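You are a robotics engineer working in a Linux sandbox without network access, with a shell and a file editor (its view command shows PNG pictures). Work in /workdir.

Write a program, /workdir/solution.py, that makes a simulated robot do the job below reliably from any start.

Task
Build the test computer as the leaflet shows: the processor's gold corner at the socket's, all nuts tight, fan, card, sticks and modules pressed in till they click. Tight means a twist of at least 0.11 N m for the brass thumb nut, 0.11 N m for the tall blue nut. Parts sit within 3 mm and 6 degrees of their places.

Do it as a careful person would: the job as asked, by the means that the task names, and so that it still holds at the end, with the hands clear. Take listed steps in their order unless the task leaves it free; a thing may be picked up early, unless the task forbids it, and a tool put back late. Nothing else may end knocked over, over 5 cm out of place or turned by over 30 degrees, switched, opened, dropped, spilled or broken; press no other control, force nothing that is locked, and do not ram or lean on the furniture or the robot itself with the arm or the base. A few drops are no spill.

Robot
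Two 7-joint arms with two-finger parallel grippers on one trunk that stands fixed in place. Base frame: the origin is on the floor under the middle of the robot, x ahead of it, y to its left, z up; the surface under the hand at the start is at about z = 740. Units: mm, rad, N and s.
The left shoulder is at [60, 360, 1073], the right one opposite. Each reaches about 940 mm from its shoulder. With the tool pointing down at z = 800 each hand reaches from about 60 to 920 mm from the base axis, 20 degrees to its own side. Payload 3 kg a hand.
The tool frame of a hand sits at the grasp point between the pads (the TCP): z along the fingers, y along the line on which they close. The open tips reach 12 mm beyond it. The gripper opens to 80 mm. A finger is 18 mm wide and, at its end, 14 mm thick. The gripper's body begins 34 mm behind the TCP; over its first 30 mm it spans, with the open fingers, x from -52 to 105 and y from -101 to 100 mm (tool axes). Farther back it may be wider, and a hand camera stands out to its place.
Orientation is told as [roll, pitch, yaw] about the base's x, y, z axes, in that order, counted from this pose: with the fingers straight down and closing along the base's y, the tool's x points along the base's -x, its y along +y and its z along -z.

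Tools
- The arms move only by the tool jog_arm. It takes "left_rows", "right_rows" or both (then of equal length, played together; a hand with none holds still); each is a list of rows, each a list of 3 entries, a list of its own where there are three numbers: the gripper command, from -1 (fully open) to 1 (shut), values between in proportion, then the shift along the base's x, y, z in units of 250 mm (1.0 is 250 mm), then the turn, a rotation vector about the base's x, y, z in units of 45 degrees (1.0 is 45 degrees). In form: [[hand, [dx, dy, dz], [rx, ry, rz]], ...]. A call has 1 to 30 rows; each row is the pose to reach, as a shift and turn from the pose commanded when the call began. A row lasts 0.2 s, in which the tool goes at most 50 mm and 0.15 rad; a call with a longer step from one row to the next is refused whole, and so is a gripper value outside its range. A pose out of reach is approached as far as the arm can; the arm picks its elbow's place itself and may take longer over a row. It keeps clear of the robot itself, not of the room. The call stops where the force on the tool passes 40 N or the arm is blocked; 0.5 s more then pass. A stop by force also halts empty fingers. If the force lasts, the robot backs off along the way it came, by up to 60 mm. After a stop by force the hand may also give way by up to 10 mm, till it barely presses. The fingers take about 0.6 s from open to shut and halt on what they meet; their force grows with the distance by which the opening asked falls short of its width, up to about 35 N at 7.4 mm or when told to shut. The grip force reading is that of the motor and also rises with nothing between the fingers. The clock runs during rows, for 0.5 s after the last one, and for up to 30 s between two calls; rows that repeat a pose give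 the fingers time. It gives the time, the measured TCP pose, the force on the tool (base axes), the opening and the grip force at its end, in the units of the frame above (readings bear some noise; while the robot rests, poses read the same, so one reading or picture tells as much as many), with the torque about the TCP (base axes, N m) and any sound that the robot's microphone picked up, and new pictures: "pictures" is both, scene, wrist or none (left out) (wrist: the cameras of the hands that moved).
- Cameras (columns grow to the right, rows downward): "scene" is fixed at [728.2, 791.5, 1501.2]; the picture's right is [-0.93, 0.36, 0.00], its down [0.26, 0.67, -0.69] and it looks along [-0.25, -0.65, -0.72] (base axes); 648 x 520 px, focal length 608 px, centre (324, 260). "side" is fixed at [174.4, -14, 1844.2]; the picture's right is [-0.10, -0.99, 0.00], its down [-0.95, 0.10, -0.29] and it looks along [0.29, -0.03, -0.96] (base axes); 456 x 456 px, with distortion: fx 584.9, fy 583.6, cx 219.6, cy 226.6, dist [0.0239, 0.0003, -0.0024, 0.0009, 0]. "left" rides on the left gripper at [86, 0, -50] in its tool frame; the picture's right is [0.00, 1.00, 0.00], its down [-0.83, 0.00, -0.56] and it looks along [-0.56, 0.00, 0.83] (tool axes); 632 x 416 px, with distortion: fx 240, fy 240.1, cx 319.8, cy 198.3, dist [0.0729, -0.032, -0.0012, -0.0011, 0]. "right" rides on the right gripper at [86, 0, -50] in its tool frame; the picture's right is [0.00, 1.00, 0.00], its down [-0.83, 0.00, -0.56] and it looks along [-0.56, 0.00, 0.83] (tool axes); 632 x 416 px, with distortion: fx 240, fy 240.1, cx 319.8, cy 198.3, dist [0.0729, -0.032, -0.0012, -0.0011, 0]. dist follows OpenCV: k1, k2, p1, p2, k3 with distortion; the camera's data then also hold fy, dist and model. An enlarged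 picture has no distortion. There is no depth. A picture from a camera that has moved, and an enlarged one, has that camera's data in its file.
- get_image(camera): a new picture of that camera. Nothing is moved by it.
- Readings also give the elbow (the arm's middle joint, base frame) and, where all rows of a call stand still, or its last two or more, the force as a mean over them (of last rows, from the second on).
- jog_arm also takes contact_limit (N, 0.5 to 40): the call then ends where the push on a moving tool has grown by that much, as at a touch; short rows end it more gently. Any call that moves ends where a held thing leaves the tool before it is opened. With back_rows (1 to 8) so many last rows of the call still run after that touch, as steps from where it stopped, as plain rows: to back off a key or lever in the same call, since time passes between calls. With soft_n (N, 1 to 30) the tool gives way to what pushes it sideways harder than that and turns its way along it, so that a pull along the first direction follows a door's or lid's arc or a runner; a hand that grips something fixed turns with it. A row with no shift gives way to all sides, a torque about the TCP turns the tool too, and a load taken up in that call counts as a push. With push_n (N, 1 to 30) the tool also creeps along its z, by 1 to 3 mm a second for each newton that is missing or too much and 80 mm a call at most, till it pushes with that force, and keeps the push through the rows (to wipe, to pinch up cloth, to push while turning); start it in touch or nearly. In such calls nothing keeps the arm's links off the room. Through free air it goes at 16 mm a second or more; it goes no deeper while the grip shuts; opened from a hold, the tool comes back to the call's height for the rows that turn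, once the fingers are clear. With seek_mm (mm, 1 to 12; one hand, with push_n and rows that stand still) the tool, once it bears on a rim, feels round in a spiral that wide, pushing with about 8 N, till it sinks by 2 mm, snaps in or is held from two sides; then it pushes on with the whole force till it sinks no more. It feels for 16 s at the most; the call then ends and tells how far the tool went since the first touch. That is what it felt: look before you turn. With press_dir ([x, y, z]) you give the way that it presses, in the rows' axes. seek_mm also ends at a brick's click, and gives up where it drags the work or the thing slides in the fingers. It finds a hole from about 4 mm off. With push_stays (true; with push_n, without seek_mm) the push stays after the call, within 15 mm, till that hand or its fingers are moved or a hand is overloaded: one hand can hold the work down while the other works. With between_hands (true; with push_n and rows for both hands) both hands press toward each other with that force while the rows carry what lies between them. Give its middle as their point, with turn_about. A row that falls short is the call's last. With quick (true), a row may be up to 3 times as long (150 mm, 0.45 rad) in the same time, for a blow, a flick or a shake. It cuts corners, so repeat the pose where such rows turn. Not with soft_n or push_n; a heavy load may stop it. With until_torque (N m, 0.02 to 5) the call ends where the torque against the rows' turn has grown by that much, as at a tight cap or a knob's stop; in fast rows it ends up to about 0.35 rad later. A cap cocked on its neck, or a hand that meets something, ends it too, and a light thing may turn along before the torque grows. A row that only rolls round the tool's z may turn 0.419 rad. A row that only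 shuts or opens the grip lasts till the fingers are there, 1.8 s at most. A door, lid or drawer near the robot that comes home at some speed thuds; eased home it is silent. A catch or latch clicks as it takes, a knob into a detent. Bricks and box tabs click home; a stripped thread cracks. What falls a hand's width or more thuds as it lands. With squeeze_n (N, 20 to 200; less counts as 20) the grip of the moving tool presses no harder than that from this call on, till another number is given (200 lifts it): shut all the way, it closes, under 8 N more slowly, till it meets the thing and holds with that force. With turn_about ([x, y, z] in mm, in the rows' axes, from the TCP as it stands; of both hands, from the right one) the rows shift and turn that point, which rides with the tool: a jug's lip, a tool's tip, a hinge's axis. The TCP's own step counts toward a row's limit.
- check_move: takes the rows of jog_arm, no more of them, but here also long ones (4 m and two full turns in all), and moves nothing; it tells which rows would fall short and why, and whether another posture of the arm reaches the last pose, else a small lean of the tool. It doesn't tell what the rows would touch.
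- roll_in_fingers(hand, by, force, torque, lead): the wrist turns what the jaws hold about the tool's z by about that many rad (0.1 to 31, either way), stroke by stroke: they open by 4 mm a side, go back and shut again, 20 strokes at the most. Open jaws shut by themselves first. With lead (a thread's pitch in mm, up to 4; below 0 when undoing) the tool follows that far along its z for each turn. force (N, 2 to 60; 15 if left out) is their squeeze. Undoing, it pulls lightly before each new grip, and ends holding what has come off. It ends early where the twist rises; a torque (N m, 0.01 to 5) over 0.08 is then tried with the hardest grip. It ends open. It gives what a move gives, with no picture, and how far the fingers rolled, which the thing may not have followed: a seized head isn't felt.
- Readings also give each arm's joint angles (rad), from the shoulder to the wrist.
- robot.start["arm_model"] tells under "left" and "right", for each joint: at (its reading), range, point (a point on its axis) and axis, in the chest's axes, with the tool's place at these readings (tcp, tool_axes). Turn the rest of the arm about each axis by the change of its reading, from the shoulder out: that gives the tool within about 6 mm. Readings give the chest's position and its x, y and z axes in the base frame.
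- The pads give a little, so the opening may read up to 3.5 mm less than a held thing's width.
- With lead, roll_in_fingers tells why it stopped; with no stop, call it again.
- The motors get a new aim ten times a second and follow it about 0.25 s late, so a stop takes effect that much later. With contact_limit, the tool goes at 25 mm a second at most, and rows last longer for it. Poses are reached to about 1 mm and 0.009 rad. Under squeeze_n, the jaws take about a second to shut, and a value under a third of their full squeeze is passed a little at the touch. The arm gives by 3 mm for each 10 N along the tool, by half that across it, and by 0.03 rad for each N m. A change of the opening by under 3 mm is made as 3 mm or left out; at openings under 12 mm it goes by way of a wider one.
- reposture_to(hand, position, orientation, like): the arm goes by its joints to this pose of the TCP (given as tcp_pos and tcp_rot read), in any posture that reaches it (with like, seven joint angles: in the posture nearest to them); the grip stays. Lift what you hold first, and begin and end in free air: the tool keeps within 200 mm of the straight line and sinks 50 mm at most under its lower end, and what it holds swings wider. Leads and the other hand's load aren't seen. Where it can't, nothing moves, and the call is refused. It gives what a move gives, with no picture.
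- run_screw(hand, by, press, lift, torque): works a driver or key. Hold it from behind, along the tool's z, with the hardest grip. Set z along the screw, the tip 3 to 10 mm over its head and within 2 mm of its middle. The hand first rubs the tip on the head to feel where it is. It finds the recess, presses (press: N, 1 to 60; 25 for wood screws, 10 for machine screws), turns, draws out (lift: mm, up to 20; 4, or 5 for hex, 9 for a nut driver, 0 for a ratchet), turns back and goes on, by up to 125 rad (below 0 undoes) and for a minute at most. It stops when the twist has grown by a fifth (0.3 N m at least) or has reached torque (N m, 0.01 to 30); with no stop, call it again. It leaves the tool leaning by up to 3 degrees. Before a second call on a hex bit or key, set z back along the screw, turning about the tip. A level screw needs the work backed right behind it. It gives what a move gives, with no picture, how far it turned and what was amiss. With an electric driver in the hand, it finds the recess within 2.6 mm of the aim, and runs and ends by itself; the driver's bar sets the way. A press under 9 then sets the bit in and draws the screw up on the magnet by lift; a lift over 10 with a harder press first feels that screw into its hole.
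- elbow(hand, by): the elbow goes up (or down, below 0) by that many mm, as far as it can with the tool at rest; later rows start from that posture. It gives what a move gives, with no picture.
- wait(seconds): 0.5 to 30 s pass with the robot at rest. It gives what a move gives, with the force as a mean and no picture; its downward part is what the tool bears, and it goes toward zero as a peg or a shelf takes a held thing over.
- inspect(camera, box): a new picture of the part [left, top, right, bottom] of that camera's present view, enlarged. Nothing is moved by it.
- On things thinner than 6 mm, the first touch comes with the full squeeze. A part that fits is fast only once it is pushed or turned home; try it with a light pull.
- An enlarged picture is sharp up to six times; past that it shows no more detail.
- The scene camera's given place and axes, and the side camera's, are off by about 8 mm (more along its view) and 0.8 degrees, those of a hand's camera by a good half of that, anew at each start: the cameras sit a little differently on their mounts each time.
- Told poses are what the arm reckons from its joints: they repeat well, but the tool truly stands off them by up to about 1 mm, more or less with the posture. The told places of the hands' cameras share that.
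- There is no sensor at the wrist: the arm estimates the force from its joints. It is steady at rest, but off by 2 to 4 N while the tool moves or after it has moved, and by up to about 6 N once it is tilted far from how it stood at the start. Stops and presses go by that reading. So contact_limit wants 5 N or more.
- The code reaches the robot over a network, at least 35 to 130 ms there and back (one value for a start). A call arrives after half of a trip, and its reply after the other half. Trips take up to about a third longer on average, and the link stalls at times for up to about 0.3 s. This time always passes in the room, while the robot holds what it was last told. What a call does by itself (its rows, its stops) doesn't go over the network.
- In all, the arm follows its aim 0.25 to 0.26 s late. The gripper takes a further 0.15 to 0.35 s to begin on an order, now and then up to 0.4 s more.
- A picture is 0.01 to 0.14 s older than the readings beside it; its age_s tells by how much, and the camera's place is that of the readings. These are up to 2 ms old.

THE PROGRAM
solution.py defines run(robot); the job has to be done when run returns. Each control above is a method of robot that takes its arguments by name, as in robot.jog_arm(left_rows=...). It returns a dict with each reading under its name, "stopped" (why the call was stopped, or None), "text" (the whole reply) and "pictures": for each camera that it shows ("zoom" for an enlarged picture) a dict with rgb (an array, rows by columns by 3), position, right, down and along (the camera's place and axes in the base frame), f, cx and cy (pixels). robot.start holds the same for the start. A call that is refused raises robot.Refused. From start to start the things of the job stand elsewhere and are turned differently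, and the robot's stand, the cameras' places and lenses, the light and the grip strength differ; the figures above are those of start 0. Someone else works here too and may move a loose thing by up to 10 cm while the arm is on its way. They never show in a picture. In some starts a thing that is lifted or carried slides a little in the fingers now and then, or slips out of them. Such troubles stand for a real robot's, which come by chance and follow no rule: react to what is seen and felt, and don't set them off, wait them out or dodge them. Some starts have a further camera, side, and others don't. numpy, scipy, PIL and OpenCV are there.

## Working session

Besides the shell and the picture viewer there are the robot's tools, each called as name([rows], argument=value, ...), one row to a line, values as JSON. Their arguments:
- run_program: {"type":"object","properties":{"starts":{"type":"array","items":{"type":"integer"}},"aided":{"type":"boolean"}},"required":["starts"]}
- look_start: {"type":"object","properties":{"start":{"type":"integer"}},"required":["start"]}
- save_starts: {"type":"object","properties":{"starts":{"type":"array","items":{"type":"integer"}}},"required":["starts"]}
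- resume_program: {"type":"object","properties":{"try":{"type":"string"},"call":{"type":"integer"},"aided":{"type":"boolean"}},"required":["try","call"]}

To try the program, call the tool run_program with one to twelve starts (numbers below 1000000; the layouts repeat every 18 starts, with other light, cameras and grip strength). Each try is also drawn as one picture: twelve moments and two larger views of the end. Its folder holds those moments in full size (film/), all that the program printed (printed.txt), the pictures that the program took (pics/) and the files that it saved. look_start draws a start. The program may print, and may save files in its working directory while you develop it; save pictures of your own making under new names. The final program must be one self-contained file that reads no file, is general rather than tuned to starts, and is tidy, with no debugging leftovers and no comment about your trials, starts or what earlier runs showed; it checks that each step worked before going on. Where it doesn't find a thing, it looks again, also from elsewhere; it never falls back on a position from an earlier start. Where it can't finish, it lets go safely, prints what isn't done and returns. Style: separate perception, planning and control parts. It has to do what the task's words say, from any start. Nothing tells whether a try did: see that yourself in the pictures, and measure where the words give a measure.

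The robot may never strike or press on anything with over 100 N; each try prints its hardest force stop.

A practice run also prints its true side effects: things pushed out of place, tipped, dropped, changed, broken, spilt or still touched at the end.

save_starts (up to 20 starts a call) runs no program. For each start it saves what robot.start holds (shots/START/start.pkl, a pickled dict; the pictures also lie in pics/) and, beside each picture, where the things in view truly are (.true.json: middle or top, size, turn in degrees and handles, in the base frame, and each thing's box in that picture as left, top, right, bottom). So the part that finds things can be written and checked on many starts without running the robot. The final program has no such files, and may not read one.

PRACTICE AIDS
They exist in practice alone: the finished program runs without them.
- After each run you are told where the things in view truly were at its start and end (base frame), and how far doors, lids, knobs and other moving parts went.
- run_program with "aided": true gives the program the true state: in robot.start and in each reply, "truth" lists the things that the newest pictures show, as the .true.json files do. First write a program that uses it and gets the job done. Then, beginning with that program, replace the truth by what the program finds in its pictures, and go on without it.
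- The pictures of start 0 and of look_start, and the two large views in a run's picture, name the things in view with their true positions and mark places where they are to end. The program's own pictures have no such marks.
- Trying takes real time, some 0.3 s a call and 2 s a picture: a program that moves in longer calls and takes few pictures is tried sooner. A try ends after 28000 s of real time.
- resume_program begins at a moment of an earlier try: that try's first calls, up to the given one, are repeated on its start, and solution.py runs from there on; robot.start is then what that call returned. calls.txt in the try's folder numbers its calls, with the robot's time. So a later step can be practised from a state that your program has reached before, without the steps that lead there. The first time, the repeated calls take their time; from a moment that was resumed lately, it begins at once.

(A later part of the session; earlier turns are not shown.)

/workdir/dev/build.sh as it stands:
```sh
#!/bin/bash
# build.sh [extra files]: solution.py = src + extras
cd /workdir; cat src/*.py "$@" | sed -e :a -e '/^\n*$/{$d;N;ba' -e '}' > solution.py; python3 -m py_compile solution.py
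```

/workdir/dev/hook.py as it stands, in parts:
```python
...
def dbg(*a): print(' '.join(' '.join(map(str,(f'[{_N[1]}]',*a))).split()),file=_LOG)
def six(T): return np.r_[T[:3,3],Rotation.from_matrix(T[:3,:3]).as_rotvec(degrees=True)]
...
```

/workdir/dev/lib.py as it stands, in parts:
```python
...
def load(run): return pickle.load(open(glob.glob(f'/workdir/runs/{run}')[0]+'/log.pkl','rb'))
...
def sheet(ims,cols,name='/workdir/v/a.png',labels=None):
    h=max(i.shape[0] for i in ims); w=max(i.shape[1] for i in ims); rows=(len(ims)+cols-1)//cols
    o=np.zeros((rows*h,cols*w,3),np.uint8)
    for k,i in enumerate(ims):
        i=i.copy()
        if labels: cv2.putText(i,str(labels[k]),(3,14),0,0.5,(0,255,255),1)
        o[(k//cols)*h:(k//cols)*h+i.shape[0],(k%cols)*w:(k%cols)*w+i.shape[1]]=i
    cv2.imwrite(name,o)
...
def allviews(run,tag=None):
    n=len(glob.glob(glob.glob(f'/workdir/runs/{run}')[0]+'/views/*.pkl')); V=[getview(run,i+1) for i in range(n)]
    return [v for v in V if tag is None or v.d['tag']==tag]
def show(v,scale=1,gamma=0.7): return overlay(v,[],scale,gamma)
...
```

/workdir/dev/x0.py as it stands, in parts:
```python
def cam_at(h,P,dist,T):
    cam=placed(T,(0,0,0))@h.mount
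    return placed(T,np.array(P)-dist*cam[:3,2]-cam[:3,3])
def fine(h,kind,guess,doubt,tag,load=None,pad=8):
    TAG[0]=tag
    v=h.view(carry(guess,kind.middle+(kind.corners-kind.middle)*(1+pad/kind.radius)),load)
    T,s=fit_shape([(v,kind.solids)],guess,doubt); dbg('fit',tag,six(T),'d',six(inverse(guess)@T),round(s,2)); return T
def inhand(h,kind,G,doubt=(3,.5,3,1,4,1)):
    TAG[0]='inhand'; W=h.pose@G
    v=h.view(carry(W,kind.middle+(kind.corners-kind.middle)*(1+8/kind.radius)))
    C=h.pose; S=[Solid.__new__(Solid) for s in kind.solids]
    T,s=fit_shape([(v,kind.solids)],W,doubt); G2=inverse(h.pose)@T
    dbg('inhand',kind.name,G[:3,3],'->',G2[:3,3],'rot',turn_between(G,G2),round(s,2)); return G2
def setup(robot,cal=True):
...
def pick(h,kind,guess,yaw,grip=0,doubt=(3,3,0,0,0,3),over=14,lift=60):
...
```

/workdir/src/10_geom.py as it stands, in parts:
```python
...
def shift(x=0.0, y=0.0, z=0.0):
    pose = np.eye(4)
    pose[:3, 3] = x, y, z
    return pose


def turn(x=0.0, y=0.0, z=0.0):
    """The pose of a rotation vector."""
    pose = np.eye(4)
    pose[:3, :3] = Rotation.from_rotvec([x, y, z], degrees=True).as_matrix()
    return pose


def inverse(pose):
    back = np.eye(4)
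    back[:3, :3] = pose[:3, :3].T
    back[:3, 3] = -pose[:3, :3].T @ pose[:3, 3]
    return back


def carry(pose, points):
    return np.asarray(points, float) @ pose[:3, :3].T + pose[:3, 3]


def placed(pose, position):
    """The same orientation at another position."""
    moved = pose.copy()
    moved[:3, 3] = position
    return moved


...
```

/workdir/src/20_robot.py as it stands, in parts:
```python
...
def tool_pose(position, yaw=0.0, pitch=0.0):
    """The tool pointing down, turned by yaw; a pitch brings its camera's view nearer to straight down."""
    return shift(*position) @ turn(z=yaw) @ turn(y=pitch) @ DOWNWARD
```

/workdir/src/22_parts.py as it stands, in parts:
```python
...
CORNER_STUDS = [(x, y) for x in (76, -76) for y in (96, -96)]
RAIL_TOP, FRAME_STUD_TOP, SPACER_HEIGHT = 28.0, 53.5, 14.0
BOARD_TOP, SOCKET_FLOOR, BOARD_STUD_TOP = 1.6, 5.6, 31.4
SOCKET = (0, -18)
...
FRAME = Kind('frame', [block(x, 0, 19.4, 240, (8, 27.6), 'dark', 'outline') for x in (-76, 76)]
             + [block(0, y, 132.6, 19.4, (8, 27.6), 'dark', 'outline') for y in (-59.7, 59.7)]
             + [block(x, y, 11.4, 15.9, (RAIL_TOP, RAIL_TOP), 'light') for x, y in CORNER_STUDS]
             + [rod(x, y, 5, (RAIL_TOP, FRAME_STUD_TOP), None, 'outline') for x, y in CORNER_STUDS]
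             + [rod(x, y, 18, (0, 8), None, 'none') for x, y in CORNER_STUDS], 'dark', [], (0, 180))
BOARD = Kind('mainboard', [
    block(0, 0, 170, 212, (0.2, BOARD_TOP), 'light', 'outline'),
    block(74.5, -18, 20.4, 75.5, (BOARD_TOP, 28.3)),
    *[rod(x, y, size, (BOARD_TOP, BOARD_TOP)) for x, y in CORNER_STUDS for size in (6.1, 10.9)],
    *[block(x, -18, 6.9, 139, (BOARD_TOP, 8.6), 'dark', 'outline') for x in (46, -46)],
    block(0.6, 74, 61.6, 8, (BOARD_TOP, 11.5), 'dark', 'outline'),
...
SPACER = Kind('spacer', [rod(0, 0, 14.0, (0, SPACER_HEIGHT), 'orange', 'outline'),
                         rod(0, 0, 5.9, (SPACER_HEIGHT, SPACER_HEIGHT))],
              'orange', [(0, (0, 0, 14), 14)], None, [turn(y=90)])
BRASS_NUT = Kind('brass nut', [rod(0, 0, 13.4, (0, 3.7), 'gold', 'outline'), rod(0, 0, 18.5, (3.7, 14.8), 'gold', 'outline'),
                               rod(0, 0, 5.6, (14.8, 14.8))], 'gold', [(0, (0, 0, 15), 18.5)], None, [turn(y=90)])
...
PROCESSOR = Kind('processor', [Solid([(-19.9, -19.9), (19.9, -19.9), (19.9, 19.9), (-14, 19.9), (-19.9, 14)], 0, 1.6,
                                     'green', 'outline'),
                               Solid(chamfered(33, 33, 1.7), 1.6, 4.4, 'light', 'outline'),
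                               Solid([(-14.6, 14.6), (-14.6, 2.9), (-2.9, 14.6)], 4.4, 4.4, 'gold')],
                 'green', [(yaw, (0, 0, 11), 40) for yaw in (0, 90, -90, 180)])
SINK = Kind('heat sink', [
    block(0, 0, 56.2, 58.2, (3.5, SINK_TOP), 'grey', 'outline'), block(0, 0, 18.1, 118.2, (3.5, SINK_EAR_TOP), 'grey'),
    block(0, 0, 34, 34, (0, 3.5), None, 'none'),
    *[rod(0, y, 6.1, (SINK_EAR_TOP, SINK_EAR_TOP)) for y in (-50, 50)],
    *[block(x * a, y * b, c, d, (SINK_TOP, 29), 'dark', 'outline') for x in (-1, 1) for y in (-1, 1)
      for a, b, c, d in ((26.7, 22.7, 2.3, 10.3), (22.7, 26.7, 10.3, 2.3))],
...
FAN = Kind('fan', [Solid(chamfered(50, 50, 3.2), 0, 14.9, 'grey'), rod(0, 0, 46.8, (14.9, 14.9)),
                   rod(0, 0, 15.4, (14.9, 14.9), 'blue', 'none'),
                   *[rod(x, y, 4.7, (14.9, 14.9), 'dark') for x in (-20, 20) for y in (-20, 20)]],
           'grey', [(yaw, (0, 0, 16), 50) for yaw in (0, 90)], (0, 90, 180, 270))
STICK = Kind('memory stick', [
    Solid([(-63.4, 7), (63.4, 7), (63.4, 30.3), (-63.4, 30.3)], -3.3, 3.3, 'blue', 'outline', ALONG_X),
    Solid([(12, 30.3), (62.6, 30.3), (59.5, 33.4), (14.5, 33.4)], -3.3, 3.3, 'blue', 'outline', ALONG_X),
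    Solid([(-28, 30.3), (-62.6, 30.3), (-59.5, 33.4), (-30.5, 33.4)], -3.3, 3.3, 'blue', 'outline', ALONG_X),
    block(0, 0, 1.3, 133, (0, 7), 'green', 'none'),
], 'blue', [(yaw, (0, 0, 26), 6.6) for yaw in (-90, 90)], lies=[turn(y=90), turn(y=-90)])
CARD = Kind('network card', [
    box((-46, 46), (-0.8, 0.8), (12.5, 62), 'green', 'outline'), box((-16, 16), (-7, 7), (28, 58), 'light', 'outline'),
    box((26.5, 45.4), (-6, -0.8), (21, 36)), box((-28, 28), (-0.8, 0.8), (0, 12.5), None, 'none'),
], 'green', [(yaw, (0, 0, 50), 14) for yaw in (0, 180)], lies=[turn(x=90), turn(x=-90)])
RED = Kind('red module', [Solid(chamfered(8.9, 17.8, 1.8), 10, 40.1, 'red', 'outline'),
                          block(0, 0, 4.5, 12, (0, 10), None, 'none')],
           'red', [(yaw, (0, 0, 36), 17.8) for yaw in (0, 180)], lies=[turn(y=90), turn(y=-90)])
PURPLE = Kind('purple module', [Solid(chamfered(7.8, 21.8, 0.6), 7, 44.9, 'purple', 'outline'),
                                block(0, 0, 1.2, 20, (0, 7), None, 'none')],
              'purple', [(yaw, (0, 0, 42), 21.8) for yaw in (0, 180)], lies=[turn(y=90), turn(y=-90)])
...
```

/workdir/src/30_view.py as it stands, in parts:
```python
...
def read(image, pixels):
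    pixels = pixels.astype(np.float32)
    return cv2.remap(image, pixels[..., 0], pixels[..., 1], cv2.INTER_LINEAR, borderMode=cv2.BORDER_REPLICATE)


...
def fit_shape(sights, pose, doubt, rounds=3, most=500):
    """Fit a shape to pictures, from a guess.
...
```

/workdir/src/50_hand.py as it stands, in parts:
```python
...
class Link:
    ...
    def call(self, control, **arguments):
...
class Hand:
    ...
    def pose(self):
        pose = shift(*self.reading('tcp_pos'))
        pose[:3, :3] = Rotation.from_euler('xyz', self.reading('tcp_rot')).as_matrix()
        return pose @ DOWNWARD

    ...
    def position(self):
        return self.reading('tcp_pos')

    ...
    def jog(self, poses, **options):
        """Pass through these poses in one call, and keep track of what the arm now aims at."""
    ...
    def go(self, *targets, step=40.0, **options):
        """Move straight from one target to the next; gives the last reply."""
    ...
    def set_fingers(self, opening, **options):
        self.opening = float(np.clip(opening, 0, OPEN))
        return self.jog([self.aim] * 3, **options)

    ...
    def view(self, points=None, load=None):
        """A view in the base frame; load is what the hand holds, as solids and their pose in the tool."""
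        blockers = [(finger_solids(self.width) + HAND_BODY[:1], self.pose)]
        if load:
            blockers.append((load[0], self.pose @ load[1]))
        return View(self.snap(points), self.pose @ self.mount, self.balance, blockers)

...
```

View /workdir/v/a.png

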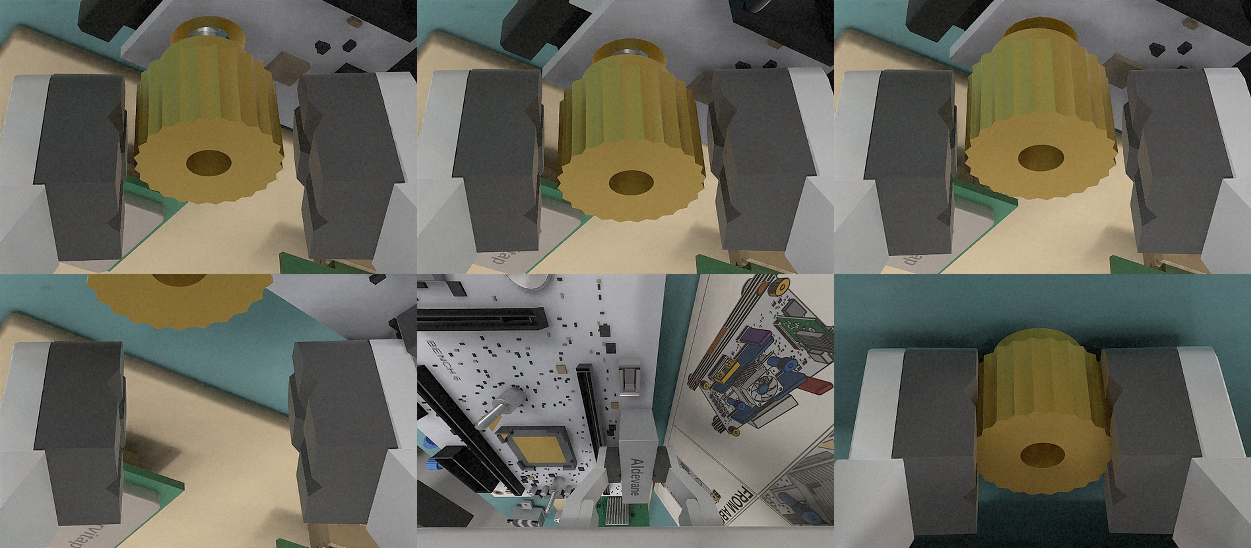

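```bash
cd /workdir && python3 -c "
exec(open('/workdir/dev/lib.py').read())
V=allviews('010*'); print([(i,v.d['tag']) for i,v in enumerate(V)])
import json
for t in {t['name']:t for f in glob.glob('shots/*/pics/*.true.json') for t in json.load(open(f))['things']}.values(): print(t['name'],t['size'],t['foot_top_z'],{k:t[k] for k in t if k not in('name','size','centre','yaw','tilt','foot_top_z','box')})
"
```

```text
[(0, ''), (1, ''), (2, ''), (3, ''), (4, ''), (5, ''), (6, 'frame'), (7, 'frame'), (8, 'frame'), (9, 'stud'), (10, 'stud'), (11, 'stud'), (12, 'stud'), (13, 'stud'), (14, 'stud'), (15, 'stud'), (16, 'stud'), (17, 'leaflet'), (18, 'leaflet'), (19, 'board'), (20, 'board'), (21, 'board'), (22, 'board'), (23, 'cpu'), (24, 'cpu'), (25, 'cpu'), (26, 'cpu'), (27, 'card'), (28, 'card'), (29, 'card'), (30, 'card'), (31, 'sticks'), (32, 'sticks'), (33, 'sticks'), (34, 'sticks'), (35, 'purple'), (36, 'purple'), (37, 'purple'), (38, 'purple'), (39, 'red'), (40, 'red'), (41, 'red'), (42, 'red'), (43, 'yholder'), (44, 'yholder'), (45, 'yholder'), (46, 'yholder'), (47, 'tray'), (48, 'tray'), (49, 'tray'), (50, 'tray')]
small mainboard [212.0, 170.0, 31.0] [740.0, 804.0] {}
orange board spacer [14.0, 14.0, 14.0] [740.0, 754.0] {}
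small processor [40.0, 40.0, 5.0] [754.0, 759.0] {}
heat sink [118.0, 56.0, 30.0] [740.0, 769.0] {}
brass thumb nut [19.0, 19.0, 15.0] [740.0, 755.0] {}
tall blue nut [19.0, 19.0, 31.0] [737.0, 760.0] {}
white sink fan [50.0, 50.0, 15.0] [745.0, 760.0] {}
blue memory stick [133.0, 7.0, 34.0] [745.0, 779.0] {}
green network card [14.0, 92.0, 62.0] [745.0, 807.0] {}
yellow power module [52.0, 13.0, 38.0] [745.0, 782.0] {}
```

```bash
cd /workdir && cat > dev/e10.py <<'E'
def strokes(h,P,hi,lo,n,torque=0.3,pitch=0.0,open_=26,rate=15):
    for i in range(n):
        k=int(np.ceil((hi-lo)/rate)); h.opening=0
        r=h.jog([tool_pose(P,y) for y in np.linspace(hi,lo,k+1)[1:]],until_torque=torque)
        if r['stopped']: return True
        P[2]-=pitch*(hi-lo)/360
        h.opening=open_; h.jog([h.aim]); k=int(np.ceil((hi-lo)/23))
        h.jog([tool_pose(P,y) for y in np.linspace(lo,hi,k+1)[1:]])
        if i<n-1: h.opening=0; h.jog([h.aim])
def board(h,B,tag='board'):
    h.go(placed(h.aim,(*h.position[:2],max(h.position[2],920))),cam_at(h,B[:3,3],210,tool_pose((0,0,0),0,15)))
    return fine(h,BOARD,B,(6,6,1,.5,.5,3),tag)
def run(robot):
    link,L,R=setup(robot)
    L.go(cam_at(L,(594,414,760),250,tool_pose((0,0,0),40,15)))
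    B=fine(L,BOARD,shift(594,414,753.5)@turn(-2.5,6.7,129.8),(3,3,3,2,2,2),'board')
    rel=tool_pose((74.5,-10,26),-90); L.opening=45
    L.go(shift(z=70)@B@rel); L.go(B@shift(z=20)@rel); L.go(B@rel,step=5,contact_limit=10)
    L.set_fingers(0); G=inverse(L.pose)@B
    L.go(shift(z=80)@L.aim,shift(795,480,860)@turn(z=90)@inverse(G),shift(795,480,750)@turn(z=90)@inverse(G))
    L.go(shift(795,480,737)@turn(z=90)@inverse(G),step=3,contact_limit=6); B=shift(795,480,740)@turn(z=90); L.set_fingers(45); L.go(shift(z=140)@L.aim)
    L.go(cam_at(L,(625,30,768),230,tool_pose((0,0,0),0,22)))
    F=fine(L,FRAME,shift(625,30.5,740),(3,3,2,0,0,2),'frame')
    for k,p in enumerate(((519,255),(687,189),(483,198),(558.4,403.6))):
        G=pick(L,SPACER,shift(*p,740),0,doubt=(3,3,0,0,0,0))
        stud=F@shift(*CORNER_STUDS[k],RAIL_TOP)
        T=tool_pose(stud[:3,3]+(0,0,14))
        L.go(placed(T,(*T[:2,3],870)),shift(z=50)@T)
        TAG[0]='stud'; v=L.view(carry(stud,[(-15,-20,0),(15,20,30)]),(SPACER.solids,G))
        F2,s=fit_shape([(v,FRAME.solids)],F,(1.5,1.5,0,0,0,0)); dbg('stud',(F2-F)[:3,3],s)
        T=shift(*(F2-F)[:3,3])@T
        L.go(shift(z=29)@T)
        r=L.go(shift(z=6)@T,step=4,contact_limit=6)
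        if r['stopped']: L.jog([L.aim]*2,push_n=8,seek_mm=4)
        L.set_fingers(30); L.go(shift(z=60)@L.aim)
    L.go(tool_pose((640,70,940),-90,15))
    F=fine(L,FRAME,F,(3,3,2,.3,.3,1),'frame'); L.opening=45
    L.go(shift(z=160)@B@rel); L.go(shift(z=110)@B@rel); B=fine(L,BOARD,B,(3,3,3,2,2,2),'board')
    L.go(B@shift(z=20)@rel); L.go(B@rel,step=5,contact_limit=10)
    L.set_fingers(0); G=inverse(L.pose)@B
    goal=F@shift(z=42)
    L.go(shift(z=100)@L.aim,shift(600,300,850)@inverse(G),shift(z=60)@goal@inverse(G),shift(z=30)@goal@inverse(G),step=30); G=inhand(L,BOARD,G,(2,2,2,2,2,2))
    L.go(shift(z=14)@goal@inverse(G))
    r=L.go(shift(z=-1)@goal@inverse(G),step=2,contact_limit=6); dbg('err',six(inverse(goal)@L.pose@G))
    if (L.pose@G)[2,3]>goal[2,3]+3:
        L.jog([L.aim]*2,push_n=8,seek_mm=3); dbg('err',six(inverse(goal)@L.pose@G))
    L.set_fingers(45); L.go(shift(z=90)@L.aim)
    B=board(L,goal)
    for tag,p in(('socket',(*SOCKET,5)),('pcie',(0,74,10)),('dimm',(-46,-18,8)),('yslot',(-70,-44,12)),('pslot',(-70,30,8)),('rslot',(70,46,10))):
        for yaw,pit in((0,30),(-70,0)):
            P=carry(B,p); L.go(cam_at(L,P,135 if pit else 150,tool_pose((0,0,0),yaw,pit))); TAG[0]=tag; L.view(P+np.array([(-32,-32,0),(32,32,0)])*(1.8 if tag=='dimm' else .6 if tag in('pslot','rslot') else 1))
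    k=2; L.go(shift(z=50)@L.aim)
    G=pick(L,BRASS_NUT,shift(458,104,740),0,doubt=(3,3,0,0,0,0))
    B=board(L,B)
    P=carry(B,(*CORNER_STUDS[k],BOARD_TOP+15)); hi,lo=40,-140
    T=tool_pose(P,hi)
    L.go(placed(T,(*T[:2,3],870)),shift(z=14)@T); L.go(T,step=2,contact_limit=6)
    P[2]=L.position[2]+0.5
    seat=B@shift(*CORNER_STUDS[k],BOARD_TOP); z=5
    for j in range(12):
        done=strokes(L,P,hi,lo,2,pitch=0.8)
        if done: break
        T=fine(L,BRASS_NUT,shift(*P[:2],seat[2,3]+z),(2,2,2,0,0,0),'nut'); z=T[2,3]-seat[2,3]; dbg('height',z); P[2]=T[2,3]+15.5
        L.go(tool_pose(P,hi)); L.set_fingers(0)
    link.call('wait',seconds=1)
    L.set_fingers(26); link.call('wait',seconds=1); T=fine(L,BRASS_NUT,shift(*P[:2],seat[2,3]+z),(2,2,2,0,0,0),'nut')
    L.go(tool_pose(P,0)); L.set_fingers(0)
    for y in range(-3,-40,-3): L.go(tool_pose(P,y))
    L.set_fingers(26); L.go(shift(z=80)@L.aim); board(L,B)
E
dev/build.sh dev/hook.py dev/x0.py dev/e10.py
```

```text
(no output)
```

run_program(starts=[0], aided=true)

```text
start 0: the program ran to its end; ended at 304 s after 217 calls; force stops 0; side effects: none; picture: runs/015_start0/film.png
truly, at the start (base frame, mm): small mainboard middle [594.0, 414.0, 769.0], turned 40.0 degrees; orange board spacer middle [519.0, 255.0, 747.0], turned 14.0 degrees; orange board spacer middle [687.0, 189.0, 747.0], turned -91.0 degrees; orange board spacer middle [483.0, 198.0, 747.0], turned 45.0 degrees; small processor middle [573.0, -160.0, 757.0], turned -90.0 degrees; heat sink middle [474.0, -277.0, 755.0], turned -102.0 degrees; brass thumb nut middle [549.0, 182.0, 747.0], turned 173.0 degrees; brass thumb nut middle [439.0, 43.0, 747.0], turned -76.0 degrees; brass thumb nut middle [458.0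, 104.0, 747.0], turned 125.0 degrees; brass thumb nut middle [499.0, 10.0, 747.0], turned 23.0 degrees; tall blue nut middle [430.0, -81.0, 749.0], turned -16.0 degrees; tall blue nut middle [448.0, -34.0, 749.0], turned -148.0 degrees; white sink fan middle [564.0, -283.0, 752.0], turned 117.0 degrees; blue memory stick middle [717.0, -285.0, 762.0], turned -90.0 degrees; blue memory stick middle [675.0, -285.0, 762.0], turned -90.0 degrees; green network card middle [675.0, -152.0, 776.0], turned -90.0 degrees
truly, at the end (base frame, mm): small mainboard middle [624.0, 30.0, 798.0], turned -90.0 degrees; orange board spacer middle [699.0, 127.0, 775.0], turned 15.0 degrees; orange board spacer middle [548.0, -65.0, 775.0], turned -115.0 degrees; orange board spacer middle [700.0, -65.0, 775.0], turned -115.0 degrees; orange board spacer middle [548.0, 126.0, 775.0], turned 47.0 degrees; small processor middle [573.0, -160.0, 757.0], turned -90.0 degrees; heat sink middle [474.0, -277.0, 755.0], turned -102.0 degrees; brass thumb nut middle [549.0, 182.0, 747.0], turned 173.0 degrees; brass thumb nut middle [439.0, 43.0, 747.0], turned -76.0 degrees; brass thumb nut middle [548.0, 127.0, 791.0], turned 134.0 degrees; brass thumb nut middle [499.0, 10.0, 747.0], turned 23.0 degrees; tall blue nut middle [430.0, -81.0, 749.0], turned -16.0 degrees; tall blue nut middle [448.0, -34.0, 749.0], turned -148.0 degrees; white sink fan middle [564.0, -283.0, 752.0], turned 117.0 degrees; blue memory stick middle [717.0, -285.0, 762.0], turned -90.0 degrees; blue memory stick middle [675.0, -285.0, 762.0], turned -90.0 degrees
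```

```bash
cd /workdir && cut -c1-200 runs/015_start0/log.txt | grep -v ' view ' | awk '/stud|err|TOUCH|SANK|went|fit (frame|board)/ && NR<135' ; echo ...;  cut -c1-260 runs/015_start0/log.txt | grep -v ' view ' | awk '/contact=6/{n++} n>=7' | grep -E 'until|nut|wait|l  1r g0|contact|fit' | cut -c1-250 | tail -62
```

```text
[19] fit board [593.4 412.93 753.9 -2.47 6.66 129.73] d [-0.46 1.17 0.29 -0.02 -0.04 -0.07] 0.91
[25] l  5r g0 contact=6 > 805.4 555.0 766.0 | 0.0 0.1 0.0 | F -1 1 -3 T -0.09 -0.17 -0.13 w 20.9 35 row 5: TOUCH
[29] fit frame [624.77 30.69 740.25 0. 0. 0.05] d [-0.23 0.19 0.25 0. 0. 0.05] 0.63
[38] stud [ 0.19 -0.19 0. ] 0.6695718773351886
[46] l  3r g28 contact=10 > 686.4 189.3 758.9 | -0.3 -0.3 0.1 | F -1 2 -1 T -0.42 -0.02 -0.19 w 29.8 0 row 3: TOUCH
[51] stud [ 0.02 -0.33 0. ] 0.6598085630629408
[64] stud [ 0.52 -0.22 0. ] 0.6256772154857927
[77] stud [-0.08 -0.28 0. ] 0.5728324638300114
[83] fit frame [625.1 30.68 739.59 -0.08 -0.11 0.11] d [ 0.33 -0.01 -0.66 -0.08 -0.11 0.06] 0.53
[86] fit board [794.93 480.64 740.62 0.08 0.15 89.86] d [ 0.64 0.07 0.62 0.14 0.04 -0.14] 0.91
[93] err [ 0.17 -0.07 0.91 0.15 0.09 0.06]
[97] fit board [624.94 30.51 782.45 -0.01 0.06 0.21] d [-0.07 -0.23 0.86 0.07 0.17 0.1 ] 0.89
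[131] fit board [624.93 31.23 782.36 0.06 0.1 0.22] d [-0.01 0.72 -0.09 0.07 0.03 0. ] 0.89
[133] l  8r g0 contact=6 > 549.0 126.6 803.5 | 0.4 0.0 39.9 | F 0 1 -2 T -0.01 0.12 -0.01 w 17.8 35 row 7: TOUCH
...
[133] l  8r g0 contact=6 > 549.0 126.6 803.5 | 0.4 0.0 39.9 | F 0 1 -2 T -0.01 0.12 -0.01 w 17.8 35 row 7: TOUCH
[134] l  12r g0 until_t=0.3 > 548.4 126.6 803.2 | -0.1 -0.1 -139.9 | F -0 -0 -4 T -0.28 0.00 -0.01 w 17.7 35 
[137] l  1r g0  > 548.7 126.9 804.5 | -0.5 0.0 40.4 | F 0 1 -1 T -0.24 -0.02 0.01 w 17.7 35 
[138] l  12r g0 until_t=0.3 > 548.1 126.4 803.9 | -0.2 0.0 -140.1 | F -2 -2 1 T -0.14 0.03 0.06 w 17.6 35 
[141] fit nut [547.87 126.08 788.8 0. 0. 0. ] d [-0.73 -0.84 -0.39 0. 0. 0. ] 0.49
[144] l  12r g0 until_t=0.3 > 547.7 126.4 803.7 | 0.2 0.1 -140.3 | F -1 -3 -2 T 0.02 0.07 -0.04 w 17.3 35 
[147] l  1r g0  > 548.5 127.1 804.1 | 0.2 -0.1 39.9 | F -1 0 -2 T -0.13 -0.12 0.02 w 17.2 35 
[148] l  12r g0 until_t=0.3 > 548.1 126.8 803.6 | -0.1 -0.1 -140.4 | F -5 0 -0 T -0.12 -0.12 0.04 w 17.0 35 
[151] fit nut [547.74 126.83 787.53 0. 0. 0. ] d [-0.86 -0.09 -1.28 0. 0. 0. ] 0.51
[154] l  12r g0 until_t=0.3 > 548.5 127.1 802.3 | -0.1 -0.1 -140.2 | F -3 3 -3 T -0.22 0.03 0.03 w 17.0 35 
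[157] l  1r g0  > 548.4 127.3 803.2 | 0.3 0.3 40.1 | F -2 3 -0 T -0.14 0.15 0.03 w 17.0 35 
[158] l  12r g0 until_t=0.3 > 549.0 127.8 803.0 | -0.1 0.3 -140.1 | F 0 4 -0 T -0.15 -0.08 0.00 w 17.0 35 
[161] fit nut [547.9 126.97 786.8 0. 0. 0. ] d [-0.7 0.04 -0.73 0. 0. 0. ] 0.52
[164] l  12r g0 until_t=0.3 > 548.7 127.6 801.5 | 0.0 0.0 -140.1 | F -2 4 -2 T -0.20 0.06 0.06 w 17.0 35 
[167] l  1r g0  > 548.6 127.5 802.0 | 0.0 0.1 39.8 | F -4 5 -0 T -0.27 -0.06 -0.10 w 17.0 35 
[168] l  12r g0 until_t=0.3 > 547.4 126.7 801.6 | -0.1 -0.2 -140.3 | F -3 3 1 T -0.32 0.04 0.00 w 17.0 35 
[171] fit nut [547.65 126.54 786.14 0. 0. 0. ] d [-0.95 -0.38 -0.66 0. 0. 0. ] 0.55
[174] l  12r g0 until_t=0.3 > 547.8 127.4 801.1 | -0.2 0.0 -140.3 | F -4 2 -2 T -0.18 -0.12 -0.05 w 17.0 35 
[177] l  1r g0  > 547.9 127.5 801.0 | 0.3 0.2 40.2 | F -3 4 -1 T -0.27 0.00 0.12 w 17.0 35 
[178] l  12r g0 until_t=0.3 > 548.0 127.5 800.6 | -0.2 -0.2 -140.2 | F -2 2 -2 T -0.23 0.13 0.01 w 17.0 35 
[181] fit nut [547.37 126.96 785.45 0. 0. 0. ] d [-1.23 0.04 -0.69 0. 0. 0. ] 0.55
[184] l  12r g0 until_t=0.3 > 547.7 127.1 801.4 | -0.1 -0.2 -140.3 | F -3 2 -0 T -0.35 0.05 0.03 w 16.9 35 
[187] l  1r g0  > 548.0 127.4 800.1 | 0.3 0.1 40.1 | F -3 4 -1 T -0.25 0.10 -0.01 w 17.0 35 
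[188] l  12r g0 until_t=0.3 > 547.9 127.2 799.8 | -0.3 0.0 -139.9 | F -5 1 -1 T -0.05 0.15 0.20 w 17.0 35 
[191] fit nut [547.72 127.26 784.37 0. 0. 0. ] d [-0.88 0.34 -1.08 0. 0. 0. ] 0.54
[194] l  12r g0 until_t=0.3 > 548.3 128.0 800.5 | 0.3 0.0 31.6 | F -1 0 -2 T -0.18 -0.04 0.20 w 17.0 35 row 2: the torque grew by the amount asked
[195] l wait  seconds=1 > 548.3 128.0 800.5 | 0.2 0.0 31.4 | F -2 2 -1 T -0.22 -0.12 0.18 w 17.0 35 
[197] l wait  seconds=1 > 548.3 128.0 800.5 | 0.2 0.0 31.4 | F -1 1 -2 T -0.19 -0.03 0.06 w 26.0 0 
[198] fit nut [547.62 127.62 784.6 0. 0. 0. ] d [-0.98 0.69 0.23 0. 0. 0. ] 0.55
[201] l  1r g0  > 548.2 127.7 799.3 | 0.0 -0.3 -2.7 | F -2 4 -1 T 0.01 -0.03 0.07 w 17.7 35 
[202] l  1r g0  > 548.5 127.6 799.3 | 0.1 -0.2 -6.2 | F -3 4 -2 T -0.02 -0.11 -0.03 w 17.5 35 
[203] l  1r g0  > 548.7 127.6 799.3 | -0.2 0.1 -9.1 | F -0 3 -2 T -0.06 -0.12 -0.13 w 17.2 35 
[204] l  1r g0  > 548.6 127.5 799.3 | -0.1 0.3 -11.8 | F -3 5 -2 T -0.25 -0.11 0.02 w 17.0 35 
[205] l  1r g0  > 548.8 127.4 799.3 | 0.0 0.1 -14.6 | F -2 4 -2 T -0.23 0.08 0.30 w 17.0 35 
[206] l  1r g0  > 548.6 127.4 799.3 | 0.0 -0.2 -17.7 | F -0 6 -2 T -0.27 0.03 0.36 w 17.0 34 
[207] l  1r g0  > 548.6 127.4 799.3 | 0.1 -0.1 -20.6 | F -4 7 -2 T -0.31 -0.17 0.34 w 17.0 35 
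[208] l  1r g0  > 548.6 127.3 799.3 | 0.1 0.1 -23.3 | F -3 7 -2 T -0.39 0.01 0.32 w 17.0 35 
[209] l  1r g0  > 548.7 127.2 799.3 | -0.1 -0.1 -26.7 | F 0 6 -3 T -0.28 -0.07 0.28 w 17.2 36 
[210] l  1r g0  > 548.4 127.3 799.3 | 0.0 0.0 -29.8 | F 0 5 -2 T -0.24 0.02 0.26 w 17.4 35 
[211] l  1r g0  > 548.8 126.9 799.3 | 0.1 0.1 -32.9 | F -0 6 -1 T -0.16 0.16 0.26 w 17.7 34 
[212] l  1r g0  > 548.5 127.0 799.3 | 0.1 0.2 -36.1 | F 1 5 -0 T -0.19 0.17 0.28 w 17.8 35 
[213] l  1r g0  > 548.4 126.7 799.4 | -0.1 -0.1 -39.3 | F 1 4 -3 T -0.21 0.07 0.17 w 18.0 35 
[217] fit board [623.78 31.12 782.51 0.05 0.08 0.18] d [-1.16 -0.11 0.16 -0.02 -0.02 -0.04] 0.88
```

```bash
cd /workdir && python3 -c "
exec(open('/workdir/dev/lib.py').read())
V=[v for v in allviews('015*') if v.d['tag'] in('socket','pcie','dimm','yslot','pslot','rslot')]
sheet([show(v,0.75,0.5) for v in V],3,labels=[v.d['tag'] for v in V])"
```

```text
(no output)
```

View /workdir/v/a.png

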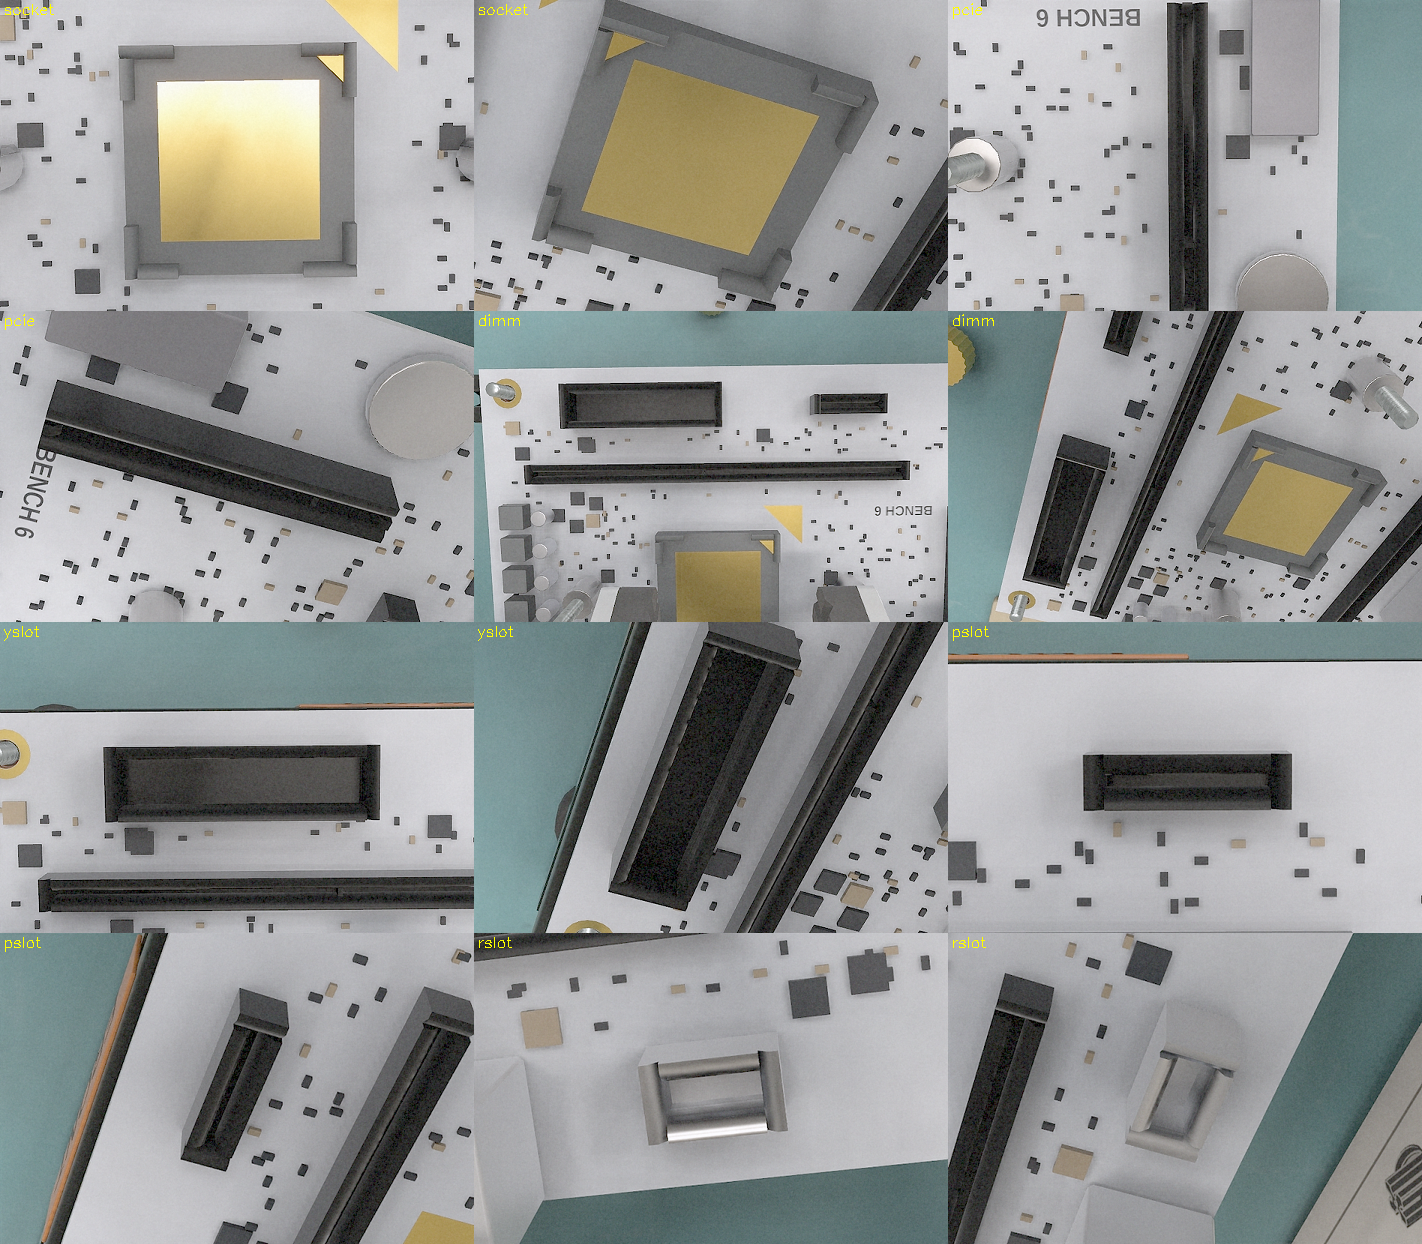

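```bash
cd /workdir && cat > dev/e11.py <<'E'
def board(h,B,tag='board'):
    h.go(placed(h.aim,(*h.position[:2],max(h.position[2],930))),cam_at(h,B[:3,3],230,tool_pose((0,0,0),0,15)))
    return fine(h,BOARD,B,(4,4,1,.5,.5,2),tag)
def grab(h,kind,guess,rel,width,doubt,over=12):
    h.opening=min(80,width+over); T=guess@rel
    h.go(placed(h.aim,(*h.position[:2],max(h.position[2],930))),placed(T,(*T[:2,3],930)),shift(z=65)@T)
    T=fine(h,kind,guess,doubt,kind.name)
    h.go(shift(z=22)@T@rel); h.go(T@rel,step=5,contact_limit=10)
    h.set_fingers(0); G=inverse(h.pose)@T
    h.go(shift(z=16)@h.aim,step=4); h.go(placed(h.aim,(*h.position[:2],930)))
    return G,inhand(h,kind,G,(2,1,2,3,3,1))
def run(robot):
    link,L,R=setup(robot,False)
    L.go(tool_pose((500,400,1050)))
    B=shift(623.8,31.1,782.3)@turn(z=.18); tr=shift(634.3,-245.2,740)
    jobs=[(PROCESSOR,shift(573,-160,754),(0,0,11.3),0,40,(*SOCKET,5.6),6,(2,2,0,0,0,3)),
      (SINK,shift(474,-277,740)@turn(z=-12),(0,0,24),90,56.2,(*SOCKET,10.4),8,(2,2,0,0,0,3)),
      (FAN,shift(564,-283,745)@turn(z=27),(0,0,15),90,50,(*SOCKET,36),28,(2,2,0,0,0,3)),
      (STICK,shift(716.6,-285.5,745),(0,0,29),90,6.6,(46,-18,2),28,(2,2,0,0,2,1)),
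      (STICK,shift(674.6,-285.5,745),(0,0,29),90,6.6,(-46,-18,2),28,(2,2,0,0,2,1)),
      (CARD,shift(675,-152.5,745),(0,0,54),0,14,(0.6,74,2),28,(2,2,0,3,0,2)),
      (RED,shift(566.4,-340.7,745),(0,0,38),0,17.8,(70,45.9,2),28,(2,2,0,2,2,2)),
      (PURPLE,shift(622.2,-240.6,745),(0,0,42),0,21.8,(-70,29.9,2),28,(2,2,0,2,3,2))]
    for kind,guess,p,yaw,width,seat,force,doubt in jobs:
        dbg('=====',kind.name)
        G0,G=grab(R,kind,guess,tool_pose(p,yaw),width,doubt)
        T=B@shift(*seat)@inverse(G0)
        R.go(placed(T,(*T[:2,3],930)),shift(z=65)@T)
        TAG[0]='over'; v=R.view(carry(B,BOARD.corners),(kind.solids,G0)); B,s=fit_shape([(v,BOARD.solids)],B,(3,3,0,0,0,1.5)); dbg('board',six(B),s)
        T=B@shift(*seat)@inverse(G0)
        R.go(shift(z=25)@T)
        R.go(shift(z=-2)@T,step=3,contact_limit=6); dbg('above',(R.position-T[:3,3]))
        if force>10:
            R.go(placed(T,R.aim[:3,3]-(0,0,18)),step=2,contact_limit=force); dbg('above',(R.position-T[:3,3]))
        z=(R.position-T[:3,3])[2]
        if force>10: R.go(shift(z=4)@R.aim)
        R.set_fingers(width+8); R.go(shift(z=60)@R.aim)
        W=fine(R,kind,B@shift(*seat),(1.5,1.5,5,2,2,2),'seated'); dbg('seat',six(inverse(B)@W))
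    board(R,B)
E
dev/build.sh dev/hook.py dev/x0.py dev/e11.py
```

```text
(no output)
```

resume_program(try="015_start0", call=217, aided=true)

```text
start 0: the program ran to its end; ended at 483 s after 137 calls; force stops 0; side effects: none; picture: runs/016_start0/film.png
truly, at the start (base frame, mm): small mainboard middle [594.0, 414.0, 769.0], turned 40.0 degrees; orange board spacer middle [519.0, 255.0, 747.0], turned 14.0 degrees; orange board spacer middle [687.0, 189.0, 747.0], turned -91.0 degrees; orange board spacer middle [483.0, 198.0, 747.0], turned 45.0 degrees; small processor middle [573.0, -160.0, 757.0], turned -90.0 degrees; heat sink middle [474.0, -277.0, 755.0], turned -102.0 degrees; brass thumb nut middle [549.0, 182.0, 747.0], turned 173.0 degrees; brass thumb nut middle [439.0, 43.0, 747.0], turned -76.0 degrees; brass thumb nut middle [458.0, 104.0, 747.0], turned 125.0 degrees; brass thumb nut middle [499.0, 10.0, 747.0], turned 23.0 degrees; tall blue nut middle [430.0, -81.0, 749.0], turned -16.0 degrees; tall blue nut middle [448.0, -34.0, 749.0], turned -148.0 degrees; white sink fan middle [564.0, -283.0, 752.0], turned 117.0 degrees; blue memory stick middle [717.0, -285.0, 762.0], turned -90.0 degrees; blue memory stick middle [675.0, -285.0, 762.0], turned -90.0 degrees; green network card middle [675.0, -152.0, 776.0], turned -90.0 degrees
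truly, at the end (base frame, mm): small mainboard middle [624.0, 31.0, 798.0], turned -90.0 degrees; orange board spacer middle [699.0, 127.0, 775.0], turned 15.0 degrees; orange board spacer middle [548.0, -65.0, 775.0], turned -115.0 degrees; orange board spacer middle [700.0, -64.0, 775.0], turned -115.0 degrees; orange board spacer middle [548.0, 126.0, 775.0], turned 48.0 degrees; small processor middle [624.0, 12.0, 791.0], turned -90.0 degrees; heat sink middle [625.0, 13.0, 808.0], turned -90.0 degrees; brass thumb nut middle [549.0, 182.0, 747.0], turned 173.0 degrees; brass thumb nut middle [439.0, 43.0, 747.0], turned -76.0 degrees; brass thumb nut middle [547.0, 127.0, 791.0], turned 135.0 degrees; brass thumb nut middle [499.0, 10.0, 747.0], turned 23.0 degrees; tall blue nut middle [430.0, -81.0, 749.0], turned -16.0 degrees; tall blue nut middle [448.0, -34.0, 749.0], turned -148.0 degrees; white sink fan middle [625.0, 13.0, 827.0], turned 90.0 degrees; blue memory stick middle [670.0, 12.0, 806.0], turned -90.0 degrees; blue memory stick middle [578.0, 12.0, 804.0], turned -90.0 degrees
```

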